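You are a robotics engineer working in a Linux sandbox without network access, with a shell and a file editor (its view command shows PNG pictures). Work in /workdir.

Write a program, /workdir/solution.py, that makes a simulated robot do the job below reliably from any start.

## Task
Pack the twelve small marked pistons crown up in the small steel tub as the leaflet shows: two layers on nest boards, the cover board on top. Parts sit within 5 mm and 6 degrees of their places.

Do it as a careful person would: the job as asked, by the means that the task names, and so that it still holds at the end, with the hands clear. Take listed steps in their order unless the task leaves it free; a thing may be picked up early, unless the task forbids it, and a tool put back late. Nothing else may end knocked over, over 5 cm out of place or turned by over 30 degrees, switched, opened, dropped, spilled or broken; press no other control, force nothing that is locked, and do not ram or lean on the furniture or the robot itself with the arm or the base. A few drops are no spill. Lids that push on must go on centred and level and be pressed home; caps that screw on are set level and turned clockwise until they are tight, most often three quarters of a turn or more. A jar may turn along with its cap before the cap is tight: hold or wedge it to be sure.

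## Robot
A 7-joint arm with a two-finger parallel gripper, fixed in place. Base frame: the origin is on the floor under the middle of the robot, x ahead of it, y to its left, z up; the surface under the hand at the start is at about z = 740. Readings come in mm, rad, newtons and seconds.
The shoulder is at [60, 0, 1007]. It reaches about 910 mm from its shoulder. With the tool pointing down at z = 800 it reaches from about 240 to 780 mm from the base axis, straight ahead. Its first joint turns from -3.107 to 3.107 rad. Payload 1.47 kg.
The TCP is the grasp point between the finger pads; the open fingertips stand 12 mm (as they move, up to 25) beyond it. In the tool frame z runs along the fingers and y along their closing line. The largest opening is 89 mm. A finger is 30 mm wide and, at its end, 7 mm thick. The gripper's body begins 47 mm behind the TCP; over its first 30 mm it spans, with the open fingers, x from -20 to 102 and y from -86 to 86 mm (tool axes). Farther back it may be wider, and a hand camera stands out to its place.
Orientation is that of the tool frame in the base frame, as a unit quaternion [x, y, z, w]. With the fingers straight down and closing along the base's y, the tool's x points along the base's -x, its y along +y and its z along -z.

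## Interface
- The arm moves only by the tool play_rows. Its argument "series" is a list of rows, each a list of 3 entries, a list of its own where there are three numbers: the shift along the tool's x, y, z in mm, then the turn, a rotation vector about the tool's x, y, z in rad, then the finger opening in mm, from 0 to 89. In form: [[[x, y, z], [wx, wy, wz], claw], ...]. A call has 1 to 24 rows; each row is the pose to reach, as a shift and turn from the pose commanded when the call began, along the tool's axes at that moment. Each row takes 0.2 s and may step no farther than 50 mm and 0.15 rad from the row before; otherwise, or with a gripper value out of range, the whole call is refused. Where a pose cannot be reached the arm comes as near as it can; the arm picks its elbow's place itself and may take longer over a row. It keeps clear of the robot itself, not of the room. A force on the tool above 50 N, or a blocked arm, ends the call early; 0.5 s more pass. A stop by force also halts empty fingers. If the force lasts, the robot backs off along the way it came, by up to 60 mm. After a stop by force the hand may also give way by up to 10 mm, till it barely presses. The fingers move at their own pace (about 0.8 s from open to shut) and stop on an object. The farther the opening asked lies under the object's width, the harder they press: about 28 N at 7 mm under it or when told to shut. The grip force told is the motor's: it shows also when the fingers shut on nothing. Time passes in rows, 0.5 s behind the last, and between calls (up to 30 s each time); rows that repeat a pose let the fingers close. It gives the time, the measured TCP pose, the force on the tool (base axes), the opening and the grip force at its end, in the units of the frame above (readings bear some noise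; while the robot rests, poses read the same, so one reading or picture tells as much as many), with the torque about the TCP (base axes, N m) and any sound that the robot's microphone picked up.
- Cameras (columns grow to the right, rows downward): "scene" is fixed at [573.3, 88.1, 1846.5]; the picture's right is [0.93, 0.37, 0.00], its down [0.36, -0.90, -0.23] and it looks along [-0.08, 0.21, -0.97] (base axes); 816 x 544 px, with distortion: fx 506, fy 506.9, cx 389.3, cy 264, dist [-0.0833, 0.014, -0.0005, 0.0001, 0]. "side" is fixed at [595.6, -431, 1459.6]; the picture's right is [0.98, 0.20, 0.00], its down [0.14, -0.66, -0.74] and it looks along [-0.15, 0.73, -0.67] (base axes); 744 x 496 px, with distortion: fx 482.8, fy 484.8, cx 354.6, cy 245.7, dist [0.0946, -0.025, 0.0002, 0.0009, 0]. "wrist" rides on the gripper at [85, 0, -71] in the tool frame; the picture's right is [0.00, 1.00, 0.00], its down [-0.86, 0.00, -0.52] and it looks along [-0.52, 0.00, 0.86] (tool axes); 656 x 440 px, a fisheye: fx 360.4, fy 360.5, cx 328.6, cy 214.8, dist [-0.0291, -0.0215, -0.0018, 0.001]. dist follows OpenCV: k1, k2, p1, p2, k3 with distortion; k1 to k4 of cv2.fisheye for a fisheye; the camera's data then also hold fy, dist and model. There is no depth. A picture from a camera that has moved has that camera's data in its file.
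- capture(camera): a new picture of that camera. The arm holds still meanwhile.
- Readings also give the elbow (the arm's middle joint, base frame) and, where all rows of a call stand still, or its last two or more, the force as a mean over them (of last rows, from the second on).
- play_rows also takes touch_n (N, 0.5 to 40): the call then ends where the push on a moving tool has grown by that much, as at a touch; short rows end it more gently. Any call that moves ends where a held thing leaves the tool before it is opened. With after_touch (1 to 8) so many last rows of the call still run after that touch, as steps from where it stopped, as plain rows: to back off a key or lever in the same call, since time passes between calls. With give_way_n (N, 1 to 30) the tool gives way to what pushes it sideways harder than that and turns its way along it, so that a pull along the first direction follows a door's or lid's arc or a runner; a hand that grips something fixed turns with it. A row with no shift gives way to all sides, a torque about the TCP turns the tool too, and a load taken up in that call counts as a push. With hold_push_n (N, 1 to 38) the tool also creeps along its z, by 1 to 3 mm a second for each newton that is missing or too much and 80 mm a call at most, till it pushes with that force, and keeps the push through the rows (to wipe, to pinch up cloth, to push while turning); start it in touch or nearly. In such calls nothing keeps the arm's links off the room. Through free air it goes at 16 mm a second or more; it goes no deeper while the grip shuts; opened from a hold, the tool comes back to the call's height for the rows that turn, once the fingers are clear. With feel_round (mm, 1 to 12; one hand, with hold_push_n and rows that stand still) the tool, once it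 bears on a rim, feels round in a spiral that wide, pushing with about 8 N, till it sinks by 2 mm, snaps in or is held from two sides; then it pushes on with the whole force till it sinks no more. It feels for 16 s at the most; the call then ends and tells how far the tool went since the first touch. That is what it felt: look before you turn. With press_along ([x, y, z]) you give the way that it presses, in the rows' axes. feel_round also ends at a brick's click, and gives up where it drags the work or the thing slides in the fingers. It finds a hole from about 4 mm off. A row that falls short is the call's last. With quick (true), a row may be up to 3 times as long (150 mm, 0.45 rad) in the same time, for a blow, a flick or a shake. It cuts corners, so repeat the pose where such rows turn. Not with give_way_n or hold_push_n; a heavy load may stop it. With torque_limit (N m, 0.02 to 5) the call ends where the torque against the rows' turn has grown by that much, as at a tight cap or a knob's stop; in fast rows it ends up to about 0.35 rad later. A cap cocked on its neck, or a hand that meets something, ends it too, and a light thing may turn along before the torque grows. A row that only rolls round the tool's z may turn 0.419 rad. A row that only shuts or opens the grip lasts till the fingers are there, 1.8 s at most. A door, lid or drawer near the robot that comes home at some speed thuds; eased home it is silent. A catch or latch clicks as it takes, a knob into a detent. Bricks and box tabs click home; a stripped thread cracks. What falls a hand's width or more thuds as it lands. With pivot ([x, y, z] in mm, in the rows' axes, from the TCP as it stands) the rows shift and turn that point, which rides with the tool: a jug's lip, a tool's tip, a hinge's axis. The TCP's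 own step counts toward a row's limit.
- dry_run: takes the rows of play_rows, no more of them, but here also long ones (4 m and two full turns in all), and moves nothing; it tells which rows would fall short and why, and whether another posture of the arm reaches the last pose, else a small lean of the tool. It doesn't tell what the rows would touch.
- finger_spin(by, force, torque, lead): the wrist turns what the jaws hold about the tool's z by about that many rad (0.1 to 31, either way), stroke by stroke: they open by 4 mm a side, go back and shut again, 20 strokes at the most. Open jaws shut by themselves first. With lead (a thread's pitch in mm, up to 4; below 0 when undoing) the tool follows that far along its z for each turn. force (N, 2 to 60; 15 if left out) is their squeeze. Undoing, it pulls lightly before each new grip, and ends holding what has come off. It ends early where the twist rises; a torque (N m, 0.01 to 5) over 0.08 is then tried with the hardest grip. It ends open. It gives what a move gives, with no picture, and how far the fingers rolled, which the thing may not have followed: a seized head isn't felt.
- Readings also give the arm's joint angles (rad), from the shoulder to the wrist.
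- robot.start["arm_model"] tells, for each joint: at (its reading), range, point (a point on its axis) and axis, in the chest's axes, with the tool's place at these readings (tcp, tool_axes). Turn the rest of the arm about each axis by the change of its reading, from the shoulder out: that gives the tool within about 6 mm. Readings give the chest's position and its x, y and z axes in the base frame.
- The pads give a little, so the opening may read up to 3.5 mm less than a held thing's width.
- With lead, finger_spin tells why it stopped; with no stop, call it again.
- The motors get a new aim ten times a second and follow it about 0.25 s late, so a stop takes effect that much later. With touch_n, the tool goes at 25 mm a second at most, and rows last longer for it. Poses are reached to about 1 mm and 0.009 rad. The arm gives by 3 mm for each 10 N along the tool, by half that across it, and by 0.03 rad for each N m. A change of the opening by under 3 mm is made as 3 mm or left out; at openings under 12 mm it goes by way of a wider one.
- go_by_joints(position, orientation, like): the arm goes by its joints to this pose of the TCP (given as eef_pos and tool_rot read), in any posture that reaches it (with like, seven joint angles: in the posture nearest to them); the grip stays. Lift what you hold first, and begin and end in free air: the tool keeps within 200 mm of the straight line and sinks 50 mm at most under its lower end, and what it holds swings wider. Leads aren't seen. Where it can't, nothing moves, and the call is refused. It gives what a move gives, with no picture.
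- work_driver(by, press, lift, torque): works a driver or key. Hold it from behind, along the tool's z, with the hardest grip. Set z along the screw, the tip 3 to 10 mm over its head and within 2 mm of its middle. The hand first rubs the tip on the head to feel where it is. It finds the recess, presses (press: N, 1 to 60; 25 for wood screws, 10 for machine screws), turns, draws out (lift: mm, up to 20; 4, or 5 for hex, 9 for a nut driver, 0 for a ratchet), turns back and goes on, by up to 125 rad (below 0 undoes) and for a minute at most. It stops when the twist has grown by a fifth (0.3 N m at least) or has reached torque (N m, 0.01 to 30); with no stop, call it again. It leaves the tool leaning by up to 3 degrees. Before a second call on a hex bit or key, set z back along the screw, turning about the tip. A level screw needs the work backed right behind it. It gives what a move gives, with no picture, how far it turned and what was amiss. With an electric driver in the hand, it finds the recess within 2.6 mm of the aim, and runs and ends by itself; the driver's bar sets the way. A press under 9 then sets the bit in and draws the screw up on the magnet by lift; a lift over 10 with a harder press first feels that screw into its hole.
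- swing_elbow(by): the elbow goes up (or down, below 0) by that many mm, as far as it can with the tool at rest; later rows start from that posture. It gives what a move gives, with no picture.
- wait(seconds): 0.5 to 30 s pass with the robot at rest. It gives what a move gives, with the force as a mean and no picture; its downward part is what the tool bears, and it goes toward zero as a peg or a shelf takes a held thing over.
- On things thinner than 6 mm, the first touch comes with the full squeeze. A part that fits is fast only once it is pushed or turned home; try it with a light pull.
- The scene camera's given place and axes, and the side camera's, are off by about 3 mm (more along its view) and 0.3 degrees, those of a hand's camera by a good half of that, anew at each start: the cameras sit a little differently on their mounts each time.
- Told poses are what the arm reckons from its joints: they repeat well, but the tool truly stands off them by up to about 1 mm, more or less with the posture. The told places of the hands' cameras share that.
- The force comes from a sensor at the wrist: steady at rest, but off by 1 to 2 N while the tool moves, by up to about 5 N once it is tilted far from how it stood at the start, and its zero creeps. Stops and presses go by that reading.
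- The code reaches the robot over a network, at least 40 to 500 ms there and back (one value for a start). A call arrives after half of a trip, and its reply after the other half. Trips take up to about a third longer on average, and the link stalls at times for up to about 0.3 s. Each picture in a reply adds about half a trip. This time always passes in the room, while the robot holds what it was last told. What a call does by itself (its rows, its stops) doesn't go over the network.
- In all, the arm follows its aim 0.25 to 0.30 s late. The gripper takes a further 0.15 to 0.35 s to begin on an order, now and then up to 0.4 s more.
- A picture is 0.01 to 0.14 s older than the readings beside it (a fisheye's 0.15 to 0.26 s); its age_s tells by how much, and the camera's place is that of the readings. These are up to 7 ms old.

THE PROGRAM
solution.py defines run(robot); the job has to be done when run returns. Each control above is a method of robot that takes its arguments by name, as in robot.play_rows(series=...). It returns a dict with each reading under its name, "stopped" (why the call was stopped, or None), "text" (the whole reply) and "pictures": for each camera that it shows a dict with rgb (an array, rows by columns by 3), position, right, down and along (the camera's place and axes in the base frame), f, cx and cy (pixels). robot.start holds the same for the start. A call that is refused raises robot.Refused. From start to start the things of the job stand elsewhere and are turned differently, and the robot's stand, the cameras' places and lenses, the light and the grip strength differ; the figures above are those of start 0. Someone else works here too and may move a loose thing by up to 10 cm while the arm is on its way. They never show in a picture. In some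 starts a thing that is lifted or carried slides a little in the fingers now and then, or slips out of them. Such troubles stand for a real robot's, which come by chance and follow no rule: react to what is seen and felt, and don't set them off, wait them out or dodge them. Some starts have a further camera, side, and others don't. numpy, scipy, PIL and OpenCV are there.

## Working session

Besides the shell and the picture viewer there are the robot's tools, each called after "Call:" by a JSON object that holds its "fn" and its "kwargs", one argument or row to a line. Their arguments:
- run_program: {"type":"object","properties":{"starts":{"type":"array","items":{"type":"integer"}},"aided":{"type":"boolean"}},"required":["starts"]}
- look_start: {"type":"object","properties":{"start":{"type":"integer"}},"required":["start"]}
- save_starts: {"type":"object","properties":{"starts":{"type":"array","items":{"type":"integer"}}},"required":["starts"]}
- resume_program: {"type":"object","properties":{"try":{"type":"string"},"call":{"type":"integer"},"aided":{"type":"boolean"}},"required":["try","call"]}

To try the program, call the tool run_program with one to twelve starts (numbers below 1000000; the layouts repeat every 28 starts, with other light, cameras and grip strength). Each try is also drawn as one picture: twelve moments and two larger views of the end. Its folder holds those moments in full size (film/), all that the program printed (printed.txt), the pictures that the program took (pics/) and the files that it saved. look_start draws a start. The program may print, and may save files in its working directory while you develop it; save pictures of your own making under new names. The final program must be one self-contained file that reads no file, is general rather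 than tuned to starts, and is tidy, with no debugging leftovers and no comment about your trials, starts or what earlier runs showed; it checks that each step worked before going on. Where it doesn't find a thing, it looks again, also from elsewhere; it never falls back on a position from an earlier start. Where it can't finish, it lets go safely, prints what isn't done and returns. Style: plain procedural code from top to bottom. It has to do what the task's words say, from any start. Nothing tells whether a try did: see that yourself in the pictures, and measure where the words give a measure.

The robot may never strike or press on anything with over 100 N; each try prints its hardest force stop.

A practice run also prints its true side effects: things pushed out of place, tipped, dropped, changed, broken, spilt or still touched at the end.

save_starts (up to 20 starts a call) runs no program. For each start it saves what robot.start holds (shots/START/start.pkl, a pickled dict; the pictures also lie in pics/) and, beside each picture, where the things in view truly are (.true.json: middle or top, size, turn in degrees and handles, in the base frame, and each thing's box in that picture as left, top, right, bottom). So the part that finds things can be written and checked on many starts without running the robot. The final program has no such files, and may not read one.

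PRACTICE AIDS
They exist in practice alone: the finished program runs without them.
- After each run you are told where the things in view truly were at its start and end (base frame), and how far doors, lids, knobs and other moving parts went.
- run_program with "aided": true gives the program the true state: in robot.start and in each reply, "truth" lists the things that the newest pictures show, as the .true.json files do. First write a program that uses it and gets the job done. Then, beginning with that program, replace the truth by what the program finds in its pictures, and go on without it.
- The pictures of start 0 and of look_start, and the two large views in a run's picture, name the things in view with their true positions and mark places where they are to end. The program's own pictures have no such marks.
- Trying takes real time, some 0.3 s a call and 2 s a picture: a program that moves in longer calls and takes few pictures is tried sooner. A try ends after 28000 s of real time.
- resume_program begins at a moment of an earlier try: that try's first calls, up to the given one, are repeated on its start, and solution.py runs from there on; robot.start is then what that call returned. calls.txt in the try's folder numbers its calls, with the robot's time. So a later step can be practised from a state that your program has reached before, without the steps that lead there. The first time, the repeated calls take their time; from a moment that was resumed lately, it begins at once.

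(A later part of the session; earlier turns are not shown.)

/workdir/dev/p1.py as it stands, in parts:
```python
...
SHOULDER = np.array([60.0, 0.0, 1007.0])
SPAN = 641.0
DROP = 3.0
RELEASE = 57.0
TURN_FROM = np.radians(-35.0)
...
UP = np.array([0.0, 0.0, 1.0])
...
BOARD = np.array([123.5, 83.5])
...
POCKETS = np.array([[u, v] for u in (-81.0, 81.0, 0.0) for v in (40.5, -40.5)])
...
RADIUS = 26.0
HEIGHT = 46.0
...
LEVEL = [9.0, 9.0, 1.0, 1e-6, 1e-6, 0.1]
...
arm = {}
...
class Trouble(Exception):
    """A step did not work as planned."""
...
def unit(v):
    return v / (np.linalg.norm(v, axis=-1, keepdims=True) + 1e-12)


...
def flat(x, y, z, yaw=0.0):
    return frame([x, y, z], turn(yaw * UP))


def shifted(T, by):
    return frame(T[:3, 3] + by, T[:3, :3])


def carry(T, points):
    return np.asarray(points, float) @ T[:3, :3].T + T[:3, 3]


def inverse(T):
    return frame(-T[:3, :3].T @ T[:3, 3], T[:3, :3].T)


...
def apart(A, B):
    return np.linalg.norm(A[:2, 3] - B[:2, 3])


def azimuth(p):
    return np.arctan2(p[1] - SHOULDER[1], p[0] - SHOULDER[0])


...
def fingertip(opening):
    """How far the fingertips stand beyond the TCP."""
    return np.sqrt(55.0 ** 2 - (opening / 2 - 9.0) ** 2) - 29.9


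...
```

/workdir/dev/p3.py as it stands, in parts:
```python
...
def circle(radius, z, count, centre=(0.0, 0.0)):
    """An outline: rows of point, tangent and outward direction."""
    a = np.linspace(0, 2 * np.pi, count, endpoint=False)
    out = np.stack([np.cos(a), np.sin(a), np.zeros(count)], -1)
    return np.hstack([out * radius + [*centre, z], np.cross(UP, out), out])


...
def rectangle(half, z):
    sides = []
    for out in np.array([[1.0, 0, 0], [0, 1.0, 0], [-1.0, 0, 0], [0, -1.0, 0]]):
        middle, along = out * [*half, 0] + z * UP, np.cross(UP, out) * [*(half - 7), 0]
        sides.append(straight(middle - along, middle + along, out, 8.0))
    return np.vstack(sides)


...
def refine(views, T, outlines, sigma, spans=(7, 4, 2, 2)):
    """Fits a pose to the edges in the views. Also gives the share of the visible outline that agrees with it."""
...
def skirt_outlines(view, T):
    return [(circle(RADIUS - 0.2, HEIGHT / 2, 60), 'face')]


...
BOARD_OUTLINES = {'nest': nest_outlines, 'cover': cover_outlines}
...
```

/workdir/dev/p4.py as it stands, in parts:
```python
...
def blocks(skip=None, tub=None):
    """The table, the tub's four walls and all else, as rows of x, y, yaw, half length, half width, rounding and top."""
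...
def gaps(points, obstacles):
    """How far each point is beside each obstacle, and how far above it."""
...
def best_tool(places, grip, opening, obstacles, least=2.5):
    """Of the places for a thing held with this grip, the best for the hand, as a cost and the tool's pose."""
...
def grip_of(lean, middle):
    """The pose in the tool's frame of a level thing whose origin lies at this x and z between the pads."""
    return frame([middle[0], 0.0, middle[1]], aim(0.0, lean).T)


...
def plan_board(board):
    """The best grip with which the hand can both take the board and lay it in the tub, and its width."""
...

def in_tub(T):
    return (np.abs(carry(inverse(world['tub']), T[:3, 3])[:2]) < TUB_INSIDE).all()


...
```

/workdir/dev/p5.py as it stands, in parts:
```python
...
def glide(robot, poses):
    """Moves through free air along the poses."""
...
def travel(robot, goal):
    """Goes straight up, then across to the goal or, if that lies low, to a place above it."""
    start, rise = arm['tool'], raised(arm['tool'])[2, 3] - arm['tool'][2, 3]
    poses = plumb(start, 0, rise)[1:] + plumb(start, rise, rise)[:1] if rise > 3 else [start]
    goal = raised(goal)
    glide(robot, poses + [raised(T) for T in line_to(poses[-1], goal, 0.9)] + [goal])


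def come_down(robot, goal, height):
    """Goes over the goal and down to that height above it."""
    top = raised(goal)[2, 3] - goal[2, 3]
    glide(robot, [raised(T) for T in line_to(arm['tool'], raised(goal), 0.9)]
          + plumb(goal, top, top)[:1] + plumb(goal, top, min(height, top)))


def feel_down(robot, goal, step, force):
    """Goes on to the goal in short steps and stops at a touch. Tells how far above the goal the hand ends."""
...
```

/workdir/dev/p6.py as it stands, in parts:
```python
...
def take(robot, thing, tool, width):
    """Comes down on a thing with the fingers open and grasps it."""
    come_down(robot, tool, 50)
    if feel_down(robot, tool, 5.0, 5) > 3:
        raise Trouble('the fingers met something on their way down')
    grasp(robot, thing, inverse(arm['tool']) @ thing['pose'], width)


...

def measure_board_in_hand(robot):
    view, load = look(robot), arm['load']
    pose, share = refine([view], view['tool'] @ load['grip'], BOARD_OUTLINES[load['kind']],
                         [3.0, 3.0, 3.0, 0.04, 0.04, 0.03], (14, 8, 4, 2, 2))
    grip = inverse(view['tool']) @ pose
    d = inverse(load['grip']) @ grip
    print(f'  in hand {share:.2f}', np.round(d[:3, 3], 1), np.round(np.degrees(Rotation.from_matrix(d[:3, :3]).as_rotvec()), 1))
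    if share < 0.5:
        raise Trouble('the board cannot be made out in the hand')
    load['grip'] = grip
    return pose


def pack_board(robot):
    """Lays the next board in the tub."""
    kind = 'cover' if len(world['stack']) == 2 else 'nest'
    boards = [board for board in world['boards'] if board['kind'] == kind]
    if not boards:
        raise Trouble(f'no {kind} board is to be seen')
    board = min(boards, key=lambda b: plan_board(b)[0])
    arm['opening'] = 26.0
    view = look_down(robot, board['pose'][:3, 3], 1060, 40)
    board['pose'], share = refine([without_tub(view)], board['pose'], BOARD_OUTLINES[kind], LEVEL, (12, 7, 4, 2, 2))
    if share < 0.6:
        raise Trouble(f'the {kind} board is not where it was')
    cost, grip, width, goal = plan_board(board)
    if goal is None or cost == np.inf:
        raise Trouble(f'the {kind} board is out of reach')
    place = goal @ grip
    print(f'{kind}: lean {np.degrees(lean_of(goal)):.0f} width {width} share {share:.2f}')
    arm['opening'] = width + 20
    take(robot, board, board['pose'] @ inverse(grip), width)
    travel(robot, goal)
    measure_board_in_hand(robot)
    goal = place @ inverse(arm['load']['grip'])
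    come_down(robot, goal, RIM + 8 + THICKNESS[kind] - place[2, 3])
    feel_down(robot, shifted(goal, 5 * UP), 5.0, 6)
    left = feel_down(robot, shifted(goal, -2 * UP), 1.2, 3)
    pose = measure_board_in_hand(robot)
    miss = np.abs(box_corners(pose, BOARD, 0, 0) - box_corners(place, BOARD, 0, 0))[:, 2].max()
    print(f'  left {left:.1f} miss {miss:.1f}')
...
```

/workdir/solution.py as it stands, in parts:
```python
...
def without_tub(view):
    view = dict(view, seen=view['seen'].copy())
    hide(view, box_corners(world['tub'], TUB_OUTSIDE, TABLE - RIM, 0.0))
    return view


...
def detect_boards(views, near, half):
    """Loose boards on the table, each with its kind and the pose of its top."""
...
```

```bash
cd /workdir; python3 - <<'EOF'
s=open('dev/p3.py').read()
s=s.replace("circle(RADIUS - 0.2, HEIGHT / 2, 60)","circle(RADIUS + 0.1, HEIGHT / 2, 60)")
open('dev/p3.py','w').write(s)
s=open('dev/p4.py').read()
s=s.replace("def in_tub(T):",'''def plan_draw(board):
    """The tool's pose with a fingertip in a pocket of the board, and the way to draw it nearer without turning it."""
    middle, obstacles, options = board['pose'][:3, 3], blocks(board), []
    outline = carry(board['pose'], rectangle(BOARD, 0.0)[:, :3])
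    for centre in POCKETS:
        hook = carry(board['pose'], [*centre, 0])
        way = unit(hook - middle)
        gain = way @ unit((SHOULDER - middle) * [1, 1, 0])
        crowding = max(-gaps(outline + DRAW * way, obstacles[1:])[0].min(), 0)
        for lean in np.radians([16, 24, 32, 40]) if gain > 0.5 else []:
            places = [flat(*hook - 5.5 * UP, azimuth(hook))]
            cost, tool = best_tool(places, grip_of(lean, (-15.0, fingertip(0.0))), 0.0, obstacles)
            options.append((cost + lean - 2 * gain + 0.05 * crowding, tool, (DRAW + 22) * way))
    return min(options, key=lambda option: option[0])[1:]


def in_tub(T):''')
open('dev/p4.py','w').write(s)
s=open('dev/p1.py').read()
s=s.replace("DROP = 3.0","DROP = 3.0\nDRAW = 55.0")
open('dev/p1.py','w').write(s)
s=open('dev/p6.py').read()
s=s.replace("def measure_board_in_hand",'''def draw_board(robot, board):
    """Hooks a fingertip into a pocket of a far board and draws it nearer."""
    tool, way = plan_draw(board)
    if tool is None:
        raise Trouble('a board lies out of reach')
    arm['opening'] = 0.0
    travel(robot, tool)
    come_down(robot, tool, 50)
    if feel_down(robot, tool, 5.0, 5) > 3:
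        raise Trouble('the fingertip met something above the pocket')
    feel_down(robot, shifted(tool, way), 5.0, 10)
    moved = (arm['tool'][:3, 3] - tool[:3, 3]) @ unit(way) - (np.linalg.norm(way) - DRAW)
    board['pose'] = shifted(board['pose'], max(moved, 0) * unit(way))
    glide(robot, [shifted(arm['tool'], -6 * unit(way))])


def measure_board_in_hand''')
s=s.replace("""    board['pose'], share = refine([without_tub(view)], board['pose'], BOARD_OUTLINES[kind], LEVEL, (12, 7, 4, 2, 2))
    if share < 0.6:
        raise Trouble(f'the {kind} board is not where it was')
    cost, grip, width, goal = plan_board(board)
    if goal is None or cost == np.inf:
        raise Trouble(f'the {kind} board is out of reach')
""","""    view = without_tub(view)
    near = [b for b in detect_boards([view], board['pose'][:3, 3], 230) if b['kind'] == kind]
    pose = min((b['pose'] for b in near), key=lambda T: apart(T, board['pose']), default=board['pose'])
    pose, share = refine([view], pose, BOARD_OUTLINES[kind], LEVEL, (10, 6, 3, 2, 2))
    if share < 0.6 or apart(pose, board['pose']) > 30:
        raise Trouble(f'the {kind} board is not where it was')
    board['pose'] = pose
    cost, grip, width, goal = plan_board(board)
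    if cost == np.inf:
        print('draw')
        return draw_board(robot, board)
""")
s=s.replace("board = min(boards, key=lambda b: plan_board(b)[0])","board = min(boards, key=lambda b: (plan_board(b)[0], np.linalg.norm(b['pose'][:3, 3] - SHOULDER)))")
s=s.replace("""    arm['opening'] = width + 20
""","""    arm['opening'] = float(width + 20)
""")
s=s.replace("""    take(robot, board, board['pose'] @ inverse(grip), width)
""","""    take(robot, board, pose @ inverse(grip), width)
""")
open('dev/p6.py','w').write(s)
EOF
cat > mk.sh <<'EOF'
cd /workdir; python3 - <<'PY'
import glob
open('solution.py','w').write('\n\n'.join(open(f).read() for f in sorted(glob.glob('dev/p[1-9].py'))))
PY
python3 -c "import solution" && python3 -m pyflakes solution.py 2>/dev/null; wc -l solution.py
EOF
sh mk.sh
```

```text
1324 solution.py
```

Call:
{"fn": "run_program", "kwargs": {
  "starts": [19,26]
}}

```text
start 19: the program ran to its end; ended at 763 s after 343 calls; force stops 0; side effects: none; picture: runs/011_start19/film.png
truly, at the start (base frame, mm): small steel tub middle [510.0, 392.0, 794.0], turned -49.0 degrees; nest board middle [302.0, 608.0, 758.0], turned -59.0 degrees; small marked piston middle [99.0, 580.0, 763.0], turned -42.0 degrees; small marked piston middle [154.0, 502.0, 763.0], turned 6.0 degrees; small marked piston middle [249.0, 422.0, 763.0], turned 60.0 degrees; small marked piston middle [47.0, 520.0, 763.0], turned 94.0 degrees; small marked piston middle [97.0, 418.0, 763.0], turned 135.0 degrees; small marked piston middle [175.0, 360.0, 763.0], turned -162.0 degrees; nest board middle [821.0, 291.0, 758.0], turned -136.0 degrees; small marked piston middle [470.0, 117.0, 763.0], turned 46.0 degrees; small marked piston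 middle [582.0, 72.0, 763.0], turned 78.0 degrees; small marked piston middle [663.0, 1.0, 763.0], turned 154.0 degrees; small marked piston middle [432.0, 56.0, 763.0], turned 131.0 degrees; small marked piston middle [527.0, 11.0, 763.0], turned -134.0 degrees; small marked piston middle [567.0, -58.0, 763.0], turned 60.0 degrees; cover board middle [332.0, 247.0, 754.0], turned -43.0 degrees
truly, at the end (base frame, mm): small steel tub middle [510.0, 392.0, 794.0], turned -49.0 degrees; nest board middle [511.0, 390.0, 762.0], turned -49.0 degrees; small marked piston middle [426.0, 425.0, 770.0], turned 74.0 degrees; small marked piston middle [535.0, 301.0, 770.0], turned 167.0 degrees; small marked piston middle [543.0, 417.0, 770.0], turned 42.0 degrees; small marked piston middle [595.0, 358.0, 819.0], turned -100.0 degrees; small marked piston middle [543.0, 419.0, 819.0], turned 86.0 degrees; small marked piston middle [482.0, 365.0, 819.0], turned 9.0 degrees; nest board middle [511.0, 392.0, 811.0], turned -49.0 degrees; small marked piston middle [481.0, 365.0, 770.0], turned 57.0 degrees; small marked piston middle [535.0, 304.0, 819.0], turned -99.0 degrees; small marked piston middle [489.0, 478.0, 770.0], turned -135.0 degrees; small marked piston middle [487.0, 481.0, 819.0], turned -158.0 degrees; small marked piston middle [426.0, 428.0, 819.0], turned -28.0 degrees; small marked piston middle [596.0, 355.0, 770.0], turned 98.0 degrees; cover board middle [510.0, 393.0, 856.0], turned -50.0 degrees
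1.2]), (2, [-0.2, -0.6, -1.1]), (3, [0.5, -1.5, -0.5]), (4, [0.6, -1.1, -1.5]), (5, [-0.3, 0.2, -2.3])]
nest: lean 32 width 6.0 share 1.00
  in hand 0.85 [ 0.9 -0.3  0.2] [0.5 0.2 0.1]
  in hand 0.85 [ 0.   0.1 -0.1] [0.5 0.  0.2]
  left 2.0 miss 0.8
nest: share 0.97 miss 1.4 [ 0.5 -0.3 -0. ]
    []
pocket 0 lean 0 tw 38  hand 0.91 [-0.2  0.3  0.1] [-0.1  0.6  0. ] pocket 1.00 [-0.1  1.3] left 0.8 [-0.7 -0.3] 
    [(0, [-1.8, 0.4, 1.0])]
prepare down [528.  11.] [478. 100.] -65
    [(0, [-1.9, 0.0, 1.6])]
pocket 1 lean 0 tw 37  hand 0.91 [-0.9  0.5 -0.1] [-0.1  0.7 -0. ] pocket 0.95 [-1.1  0.5] left 0.2 [ 0.3 -0.3] 
    [(0, [-1.6, 0.6, 0.3]), (1, [-1.0, 1.8, -0.2])]
prepare down [ 47. 519.] [ 99. 519.] 90
    [(0, [-2.1, -0.2, 1.8]), (1, [-1.3, 1.7, -0.9])]
pocket 2 lean 0 tw -38  hand 0.83 [-0.2 -0.8 -0.6] [0.1 0.8 0. ] pocket 1.00 [1.5 0.8] left 3.8 [ 0.1 -0.1] FEEL stopped in row 2: it sank and bears again, or is held from two sides; the commanded pose is now the measured one [-2.8  1.1 -1.1] 
    [(0, [-1.9, -0.2, 2.2]), (1, [-1.0, 1.6, 0.4]), (2, [-1.5, 0.5, 1.0])]
prepare down [582.  72.] [577.  60.] 65
    [(0, [-1.7, 0.3, 0.6]), (1, [-0.9, 1.6, -0.0]), (2, [-1.4, 0.5, 0.6])]
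pocket 3 lean 0 tw 54  hand 0.81 [-0.5 -0.4 -0.2] [-0.   0.7  0. ] pocket 0.97 [ 0.6 -1.1] left 0.4 [-0.1 -0.2] 
    [(0, [-1.4, 0.5, -0.1]), (1, [-0.8, 1.9, -0.8]), (2, [-1.8, 0.4, 1.3]), (3, [-0.0, 0.0, 0.1])]
prepare down [ 93. 417.] [ 95. 459.] 115
Trouble: a piston is not where it was
1 loose boards and 2 loose pistons in 6 views
    [(0, [-1.8, 0.2, 0.9]), (1, [-1.1, 1.3, 0.4]), (2, [-1.6, 0.1, 1.3]), (3, [-0.1, -0.2, 0.5])]
pocket 4 lean 0 tw 0  hand 0.86 [-0.3  1.  -0.2] [ 0.   0.7 -0. ] pocket 1.00 [ 0.3 -0.5] left -0.1 [ 0.6 -0.1] 
    [(0, [-1.0, 0.7, -0.7]), (1, [-0.4, 1.7, -0.7]), (2, [-1.4, 0.6, 0.5]), (3, [0.5, 0.1, -0.6]), (4, [1.3, 0.0, -0.6])]
prepare down [178. 359.] [184. 380.] -90
    [(0, [-1.6, 0.6, 0.0]), (1, [-1.0, 1.5, -0.2]), (2, [-1.0, 0.3, -0.1]), (3, [-0.1, -0.0, 0.4]), (4, [0.7, -0.2, 0.8])]
pocket 5 lean 0 tw 0  hand 0.76 [-1.  -0.4  0.3] [-0.   0.8 -0. ] pocket 1.00 [-0.4 -0.1] left -0.4 [ 0.5 -0.2] 
    [(0, [-1.7, -0.0, 0.1]), (1, [-0.9, 1.1, -0.5]), (2, [-1.5, 0.2, 0.8]), (3, [0.0, -0.0, 0.7]), (4, [0.8, -0.4, 0.5]), (5, [1.5, 0.0, -2.7])]
cover: lean 0 width 6.0 share 1.00
  in hand 1.00 [-0.   0.5 -0. ] [ 0.4  0.1 -0. ]
  in hand 1.00 [-0.   0.1  0.2] [ 0.  0. -0.]
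  left -0.0 miss 1.6
cover: share 1.00 miss 2.0 [-0.9 -0.3 -1. ]
end 3 0 1

start 26: the program ran to its end; ended at 567 s after 233 calls; force stops 0; side effects: none; picture: runs/011_start26/film.png
truly, at the start (base frame, mm): 
truly, at the end (base frame, mm): 
-0.   0.6  0.5] [-0.4  0.5  0. ] pocket 1.00 [-0.1  0.2] left 4.1 [0.4 0. ] FEEL stopped in row 2: it sank and bears again, or is held from two sides; the commanded pose is now the measured one [-3.2  0.7 -1.8] 
    [(0, [0.3, 0.5, -1.8]), (1, [-0.4, 2.0, -2.0]), (2, [-0.6, 1.5, 1.1]), (3, [0.4, -1.6, 0.6]), (4, [-1.5, 0.2, -1.2])]
pocket 5 lean 0 tw 10  hand 0.79 [0.2 0.6 0.3] [-0.3  0.8  0. ] pocket 1.00 [ 0.4 -0.6] left 4.7 [ 0.4 -0. ] FEEL stopped in row 2: it sank and bears again, or is held from two sides; the commanded pose is now the measured one [-3.5  1.3 -1.8] 
    [(0, [-0.2, 0.5, -1.9]), (1, [-0.6, 1.6, -1.1]), (2, [-0.8, 1.4, 0.2]), (3, [-0.1, -1.6, 0.6]), (4, [-1.9, -0.0, -1.9]), (5, [-2.5, -0.5, -2.3])]
draw
    [(0, [-0.2, 0.6, -2.4]), (1, [-0.7, 1.8, -1.6]), (2, [-1.2, 1.6, 1.8]), (3, [0.1, -1.5, 0.2]), (4, [-1.7, 0.3, -2.4]), (5, [-2.5, -0.4, -2.3])]
draw
    [(0, [-0.3, 0.1, -0.9]), (1, [-0.6, 1.6, -1.1]), (2, [-0.6, 1.3, 0.3]), (3, [0.1, -1.8, 0.7]), (4, [-1.9, -0.0, -1.2]), (5, [-2.4, -0.7, -2.1])]
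draw
    [(0, [-0.0, 0.1, -1.6]), (1, [-0.5, 1.6, -1.4]), (2, [-0.9, 1.3, 0.7]), (3, [0.1, -1.5, 0.0]), (4, [-1.7, 0.1, -2.2]), (5, [-2.3, -0.5, -2.4])]
draw
    [(0, [-0.2, 0.2, -1.2]), (1, [-0.7, 1.7, -1.7]), (2, [-1.0, 1.5, 1.1]), (3, [0.2, -1.5, 0.5]), (4, [-1.9, 0.2, -1.5]), (5, [-2.4, -0.6, -1.3])]
nest: lean 24 width 6.0 share 1.00
  in hand 0.87 [-0.2 -1.5 -1. ] [ 0.5  0.2 -0.4]
  in hand 0.88 [-0.   0.1 -0.1] [ 0.6 -0.1 -0.1]
  left 3.0 miss 1.9
nest: share 0.97 miss 2.4 [ 0.6 -1.8  1.2]
    []
pocket 0 lean 5 tw 47  hand 0.86 [-0.2  1.6  0.2] [-0.6  0.9 -0. ] pocket 0.95 [-0.6  1.9] left 0.5 [ 0.3 -0.5] 
    [(0, [0.2, 0.2, 0.1])]
pocket 1 lean 0 tw 48  hand 0.88 [0.  1.  0.7] [-0.3  0.6 -0. ] pocket 1.00 [-1.8  1.3] left 3.7 [0.8 0.7] FEEL stopped in row 2: it sank and bears again, or is held from two sides; the commanded pose is now the measured one [-0.4  1.1 -2.5] 
    [(0, [0.3, 0.8, -1.6]), (1, [-1.1, 1.5, -2.2])]
Trouble: there is no free place to turn a piston over
1 loose boards and 4 loose pistons in 3 views
    [(0, [0.5, 0.5, -1.6]), (1, [-0.8, 1.4, -2.6])]
Trouble: there is no free place to turn a piston over
1 loose boards and 4 loose pistons in 3 views
    [(0, [0.3, 0.4, -0.7]), (1, [-1.1, 1.6, -2.2])]
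Trouble: there is no free place to turn a piston over
1 loose boards and 4 loose pistons in 6 views
    [(0, [0.2, 0.7, -1.2]), (1, [-1.2, 1.4, -1.9])]
Trouble: there is no free place to turn a piston over
end 2 2 4
```

```bash
cd /workdir && ls && ls runs | tail && cat mk.sh && cat dev/p1.py dev/p2.py
```

```text
dev
mk.sh
pics
runs
shots
solution.py
start0
v
009_start26
009_start27
009_start4
009_start7
009_start8
010_start1
010_start14
010_start7
011_start19
011_start26
cd /workdir; python3 - <<'PY'
import glob
open('solution.py','w').write('\n\n'.join(open(f).read() for f in sorted(glob.glob('dev/p[1-9].py'))))
PY
python3 -c "import solution" && python3 -m pyflakes solution.py 2>/dev/null; wc -l solution.py
"""Packs twelve pistons crown up in a steel tub: nest board, six pistons, nest board, six pistons, cover."""
import cv2
import numpy as np
from scipy.spatial.transform import Rotation

# Sizes in mm. The tub and the boards have u along their length, v across it and the label towards -v.
TABLE = 740.0
SHOULDER = np.array([60.0, 0.0, 1007.0])
SPAN = 641.0
DROP = 3.0
DRAW = 55.0
RELEASE = 57.0
TURN_FROM = np.radians(-35.0)
MAP_HALF = 1000.0
MAP_STEP = 8.0
UP = np.array([0.0, 0.0, 1.0])
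RIM = TABLE + 108.0
TUB_INSIDE = np.array([126.0, 86.0])
TUB_OUTSIDE = np.array([134.5, 94.5])
BOARD = np.array([123.5, 83.5])
THICKNESS = {'nest': 12.0, 'cover': 4.0}
TAB = np.array([15.0, 3.0, 24.0])
LABEL = np.array([66.0, -38.0])
POCKETS = np.array([[u, v] for u in (-81.0, 81.0, 0.0) for v in (40.5, -40.5)])
POCKET_RADIUS = 27.1
POCKET_DEPTH = 8.4
RADIUS = 26.0
HEIGHT = 46.0
BOWL_RADIUS = 13.7
GROOVES = (6.3, 11.3, 15.8)
BOARD_TOPS = TABLE + np.array([16.0, 65.6, 107.2])
CEILING = RIM + 30.0
CAMERA = np.array([85.0, 0.0, -71.0])

# Outlines of the hand as (half width along x, corners in y and z), a finger's from the inner edge of its tip.
FINGER = [(15.0, [(0, -37), (0, 0), (6.5, 0), (6.5, -37)]),
          (8.5, [(6.5, -5), (14, -9), (14, -41), (6.5, -41)]),
          (16.0, [(0, -37), (12, -39), (14, -49), (-5, -70)]),
          (5.5, [(14, -40), (47, -73), (47, -82), (5, -82)])]
BODY = [(21.0, [(-52, -75), (-35, -50), (35, -50), (52, -75)]),
        (38.0, [(-52, -160), (-52, -78), (52, -78), (52, -160)]),
        (48.0, [(-48, -160), (-48, -295), (48, -295), (48, -160)])]
LENS = (18.0, [(-18, -60), (-18, -100), (18, -100), (18, -60)])

# Kinds of edge: the map that shows it, whether that rises outwards, and over how many mm along it to look.
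EDGE_KINDS = {'rim': ('chroma', 1, 5.0), 'wood': ('warmth', -1, 2.5), 'hollow': ('light', 1, 1.0),
              'face': ('red', -1, 1.0), 'outline': ('chroma', 1, 1.0), 'groove': ('light', 1, 1.0)}
# How far a fit may shift (mm) and turn (rad) a pose along its own axes.
LEVEL = [9.0, 9.0, 1.0, 1e-6, 1e-6, 0.1]
STANDING = [5.0, 5.0, 4.0, 1e-6, 1e-6, 1e-6]
ANYHOW = [9.0, 9.0, 9.0, 0.08, 0.08, 0.08]

arm = {}
world = {'stack': [], 'packed': {}, 'pistons': [], 'boards': []}


class Trouble(Exception):
    """A step did not work as planned."""


# ---------------------------------------------------------------- geometry

def wrap(angle):
    return (angle + np.pi) % (2 * np.pi) - np.pi


def unit(v):
    return v / (np.linalg.norm(v, axis=-1, keepdims=True) + 1e-12)


def turn(rotvec):
    return Rotation.from_rotvec(rotvec).as_matrix()


def frame(p, R):
    T = np.eye(4)
    T[:3, :3], T[:3, 3] = R, p
    return T


def flat(x, y, z, yaw=0.0):
    return frame([x, y, z], turn(yaw * UP))


def shifted(T, by):
    return frame(T[:3, 3] + by, T[:3, :3])


def carry(T, points):
    return np.asarray(points, float) @ T[:3, :3].T + T[:3, 3]


def inverse(T):
    return frame(-T[:3, :3].T @ T[:3, 3], T[:3, :3].T)


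def yaw_of(T):
    return np.arctan2(T[1, 0], T[0, 0])


def apart(A, B):
    return np.linalg.norm(A[:2, 3] - B[:2, 3])


def azimuth(p):
    return np.arctan2(p[1] - SHOULDER[1], p[0] - SHOULDER[0])


def polar(angle, radius, z):
    return np.array([SHOULDER[0] + radius * np.cos(angle), SHOULDER[1] + radius * np.sin(angle), z])


def aim(heading, lean=0.0):
    """Tool axes with the camera towards the heading; a lean above zero tips the fingers that way."""
    c, s, cl, sl = np.cos(heading), np.sin(heading), np.cos(lean), np.sin(lean)
    return np.array([[c * cl, s, c * sl], [s * cl, -c, s * sl], [sl, 0.0, -cl]])


def heading_of(T):
    return np.arctan2(T[0, 1], -T[1, 1])


def lean_of(T):
    return np.arctan2(T[2, 0], -T[2, 2])


def fingertip(opening):
    """How far the fingertips stand beyond the TCP."""
    return np.sqrt(55.0 ** 2 - (opening / 2 - 9.0) ** 2) - 29.9


def prism(half_width, corners, spacing):
    corners = np.array(corners + corners[:1], float)
    outline = np.vstack([np.linspace(a, b, int(np.linalg.norm(b - a) / spacing) + 1, endpoint=False)
                         for a, b in zip(corners, corners[1:])])
    return np.vstack([np.insert(outline, 0, x, axis=1) for x in (-half_width, 0.0, half_width)])


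def finger_parts(opening):
    return [(prism(*part, 4.0) + [0.0, opening / 2, fingertip(opening)]) * [1, side, 1]
            for part in FINGER for side in (1, -1)]


# ---------------------------------------------------------------- pictures

def project(view, points):
    """Pixels of points in the base frame; points that the camera cannot see land outside the picture."""
    x, y, z = np.moveaxis((points - view['pose'][:3, 3]) @ view['pose'][:3, :3], -1, 0)
    k = view['dist']
    r = np.hypot(x, y) + 1e-9
    angle = np.arctan2(r, z)
    if view['model'] == 'fisheye':
        t = angle ** 2
        scale = np.where(angle < 1.15, angle * (1 + t * (k[0] + t * (k[1] + t * (k[2] + t * k[3])))), 9.0) / r
    else:
        t = np.tan(np.minimum(angle, 0.9))
        scale = np.where(angle < 0.9, t * (1 + t ** 2 * (k[0] + t ** 2 * k[1])), 9.0) / r
    return np.stack([view['cx'] + view['f'] * x * scale, view['cy'] + view['fy'] * y * scale], -1)


def sample(image, pixels):
    pixels = pixels.astype(np.float32)
    return cv2.remap(image, pixels[..., 0], pixels[..., 1], cv2.INTER_LINEAR)


def ramp(x, low, high):
    return np.clip((x - low) / (high - low), 0, 1).astype(np.float32)


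def hide(view, points):
    """Marks the pixels that a convex thing covers as unusable."""
    pixels = project(view, points)
    pixels = pixels[np.abs(pixels).max(1) < 1500]
    if len(pixels) > 2:
        hull = cv2.convexHull(pixels.astype(np.int32))
        cv2.fillConvexPoly(view['seen'], hull, 0)
        cv2.polylines(view['seen'], [hull], True, 0, 9)


def prepare(picture):
    """A picture with its camera's pose and maps of what is wood, green or grey in it."""
    view = {key: picture[key] for key in ('f', 'fy', 'cx', 'cy', 'dist', 'model')}
    axes = np.column_stack([picture['right'], picture['down'], picture['along']])
    view['pose'] = frame(picture['position'], Rotation.from_matrix(axes).as_matrix())
    view['rgb'] = np.asarray(picture['rgb'], np.float32)
    view['light'] = view['rgb'].mean(2)
    view['red'] = view['rgb'][..., 0].copy()
    view['warmth'] = view['red'] - view['rgb'][..., 2]
    view['chroma'] = np.ptp(cv2.GaussianBlur(view['rgb'], (0, 0), 0.6), axis=2)
    red, green, blue = np.moveaxis(np.log(cv2.GaussianBlur(view['rgb'], (0, 0), 1.0) + 3), 2, 0)
    view['wood'] = ramp(red - blue, 0.33, 0.5)
    view['green'] = ramp(green - (red + blue) / 2, 0.11, 0.19) * ramp(green - red, 0.05, 0.15)
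    view['colour'] = np.maximum(view['wood'], view['green'])
    rows, columns = np.indices(view['light'].shape)
    view['seen'] = (np.hypot(columns - view['cx'], rows - view['cy']) < 0.96 * view['f']).astype(np.float32)
    return view


def prepare_wrist(picture, opening):
    view = prepare(picture)
    view['tool'] = view['pose'] @ inverse(arm['camera'])
    view['pose'] = view['pose'] @ arm['mount']
    for part in finger_parts(opening) + [prism(*BODY[0], 8.0)]:
        hide(view, carry(view['tool'], part))
    return view


def grid(T, half, step):
    """Points of a plane patch round the origin of T, as rows along v and columns along u."""
    u, v = np.meshgrid(*(np.arange(-round(h / step), round(h / step) + 1) * step for h in half))
    return carry(T, np.stack([u, v, np.zeros_like(u)], -1))
# ---------------------------------------------------------------- finding things

def patch(view, T, half, step, *keys):
    pixels = project(view, grid(T, half, step))
    return [sample(view[key], pixels) for key in keys]


def mosaic(views, T, half, step, key):
    """The most that any of the views sees of one colour on a plane patch, and where any of them sees at all."""
    patches = np.array([patch(view, T, half, step, key, 'seen') for view in views])
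    return (patches[:, 0] * patches[:, 1]).max(0), patches[:, 1].max(0)


def box_corners(T, half, low, high):
    return carry(T, [[a * half[0], b * half[1], z] for a in (-1, 1) for b in (-1, 1) for z in (low, high)])


def copy_of(view):
    return dict(view, seen=view['seen'].copy())


def without_tub(view):
    view = copy_of(view)
    hide(view, box_corners(world['tub'], TUB_OUTSIDE, TABLE - RIM, 0.0))
    return view


def best_rectangle(inner, outer, T, step, half, band):
    """Pose and score of the rectangle that has most of one map along its inside and of the other round it."""
    reach = np.hypot(*half) + 20
    points = grid(np.eye(4), (reach, reach), step)
    best = (T, -1.0)
    for yaw in np.radians(np.arange(0, 180, 4)):
        edge = (np.abs(carry(flat(0, 0, 0, -yaw), points)[..., :2]) - half).max(-1)
        inside, outside = ((edge < -1) & (edge > -band)), ((edge > 1) & (edge < 12))
        score = (cv2.filter2D(inner, -1, inside / inside.sum(), borderType=cv2.BORDER_CONSTANT)
                 * cv2.filter2D(outer, -1, outside / outside.sum(), borderType=cv2.BORDER_CONSTANT))
        row, column = np.unravel_index(score.argmax(), score.shape)
        if score[row, column] > best[1]:
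            offset = (np.array([column, row]) - np.array(score.shape[::-1]) // 2) * step
            best = (T @ flat(*offset, 0, yaw), score[row, column])
    return best


def detect_tub(views, near, half):
    T = flat(near[0], near[1], RIM)
    colour, seen = mosaic(views, T, (half, half), 4.0, 'colour')
    return best_rectangle(seen - colour, colour + 0.5 * (1 - seen), T, 4.0, TUB_OUTSIDE, 9)


def detect_boards(views, near, half):
    """Loose boards on the table, each with its kind and the pose of its top."""
    T = flat(near[0], near[1], TABLE + 8)
    wood, seen = mosaic(views, T, (half, half), 4.0, 'wood')
    points = grid(T, (half, half), 4.0)
    boards = []
    for _ in range(3):
        pose, score = best_rectangle(wood + 0.5 * (1 - seen), 1 - wood, T, 4.0, BOARD, 30)
        if score < 0.56:
            break
        wood[(np.abs(carry(inverse(pose), points)[..., :2]) < BOARD + 4).all(-1)] = 0
        boards.append(identify_board(views, pose))
    return boards


def identify_board(views, pose):
    """Tells the cover from a nest board by its label, and turns the pose so that the label lies right."""
    blank = []
    for side in (1, -1):
        wood, seen = mosaic(views, pose @ flat(*(side * LABEL), 0), (26, 16), 2.0, 'wood')
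        blank.append((seen - wood).sum() / max(seen.sum(), 0.3 * seen.size))
    kind = 'cover' if max(blank) > 0.75 else 'nest'
    yaw = yaw_of(pose) + (np.pi if kind == 'cover' and blank[1] > blank[0] else 0.0)
    return {'kind': kind, 'pose': flat(*pose[:2, 3], TABLE + THICKNESS[kind], yaw)}


def label_contrast(views, tub):
    """How much whiter the middle of each long outer wall is than the rest of it; None where no view shows it."""
    found = []
    for side in (-1, 1):
        wall = tub @ frame([0, side * (TUB_INSIDE[1] + 2), -54], turn([np.pi / 2, 0, 0]))
        values = []
        for view in views:
            ray = unit(carry(inverse(tub), view['pose'][:3, 3]) - [0, side * TUB_OUTSIDE[1], -54])
            light, seen = patch(view, wall, (100, 36), 2.0, 'light', 'seen')
            if side * ray[1] > 0.22 and seen[:, 30:-30].mean() > 0.9:
                values.append(np.percentile(light[:, 30:-30], 85) / np.median(light[seen > 0.5]))
        found.append(max(values, default=None))
    return found


def end_score(view, T, half):
    """For each place on a plane patch, how well a grey disc of a piston's size with a clear edge fits there."""
    step = 1.5
    rgb, colour, seen = patch(view, T, half, step, 'rgb', 'colour', 'seen')
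    red = np.log(cv2.GaussianBlur(rgb[..., 0], (0, 0), 0.8) + 10)
    blue = np.log(cv2.GaussianBlur(rgb[..., 2], (0, 0), 0.8) + 10)
    bright = np.where(colour > 0.5, np.minimum(red, blue), (red + blue) / 2).astype(np.float32)
    gx, gy = cv2.Sobel(bright, -1, 1, 0) / 8, cv2.Sobel(bright, -1, 0, 1) / 8
    weight = seen / np.sqrt(gx ** 2 + gy ** 2 + 0.03 ** 2)
    x, y = np.moveaxis(grid(np.eye(4), (30, 30), step)[..., :2], -1, 0)
    r = np.hypot(x, y) + 1e-6
    ring, disc = np.exp(-((r - RADIUS + 0.3) / 1.1) ** 2), r < RADIUS - 2
    edge = -(cv2.filter2D(gx * weight, -1, ring * x / r) + cv2.filter2D(gy * weight, -1, ring * y / r)) / ring.sum()
    return edge * ramp(cv2.filter2D((1 - colour) * seen, -1, disc / disc.sum()), 0.75, 0.95)


def end_kind(view, T):
    """A crown is an even grey ring round its bowl; the open end shows a dark hollow with bright bosses."""
    points = np.array([circle(radius, HEIGHT / 2, 48)[:, :3] for radius in (17.5, 19.0, 20.5)])
    low, high = np.percentile(sample(view['light'], project(view, carry(T, points))), [10, 90])
    return 'up' if low > 0.52 * high else 'down'


def detect_standing(view, T, half):
    """Standing pistons whose middles lie near a plane patch."""
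    score = end_score(view, shifted(T, HEIGHT / 2 * UP), half)
    points = grid(T, half, 1.5)
    pistons = []
    while score.max() > 0.5:
        point = points[np.unravel_index(score.argmax(), score.shape)]
        score[np.linalg.norm(points - point, axis=-1) < 40] = 0
        kind = end_kind(view, flat(*point))
        pose, share = refine([view], flat(*point), END_OUTLINES[kind], STANDING, (3, 2, 2))
        if share > 0.7 and map_value('beyond', point[None])[0] < 25:
            pistons.append({'kind': kind, 'pose': pose, 'steepness': unit(eye(view, pose))[2]})
    return pistons


def hide_piston(view, T):
    hide(view, carry(T, np.vstack([circle(RADIUS, end * HEIGHT / 2, 24)[:, :3] for end in (1, -1)])))


def map_table(views):
    """Stores for every place how far it lies within the table, and how far beyond it as seen from the robot."""
    T, half = flat(*SHOULDER[:2], TABLE), (MAP_HALF, MAP_HALF)
    table = (mosaic(views, T, half, MAP_STEP, 'green')[0] + mosaic(views, T, half, MAP_STEP, 'wood')[0]) > 0.5
    table = cv2.morphologyEx(table.astype(np.uint8), cv2.MORPH_OPEN, np.ones((3, 3), np.uint8))
    corners = (box_corners(world['tub'], TUB_OUTSIDE + 10, 0, 0)[:, :2] - SHOULDER[:2] + MAP_HALF) / MAP_STEP
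    cv2.fillConvexPoly(table, cv2.convexHull(corners.astype(np.int32)), 1)
    outline = max(cv2.findContours(table, cv2.RETR_EXTERNAL, cv2.CHAIN_APPROX_NONE)[0], key=cv2.contourArea)
    table = cv2.fillPoly(np.zeros_like(table), [outline], 1)
    table = cv2.morphologyEx(table, cv2.MORPH_CLOSE, cv2.getStructuringElement(cv2.MORPH_ELLIPSE, (25, 25)))
    world['within'] = cv2.distanceTransform(table, cv2.DIST_L2, 5) * MAP_STEP
    for cell in outline[:, 0]:
        cv2.line(table, (len(table) // 2,) * 2, cell.tolist(), 1, 3)
    world['beyond'] = cv2.distanceTransform(1 - table, cv2.DIST_L2, 5) * MAP_STEP
```

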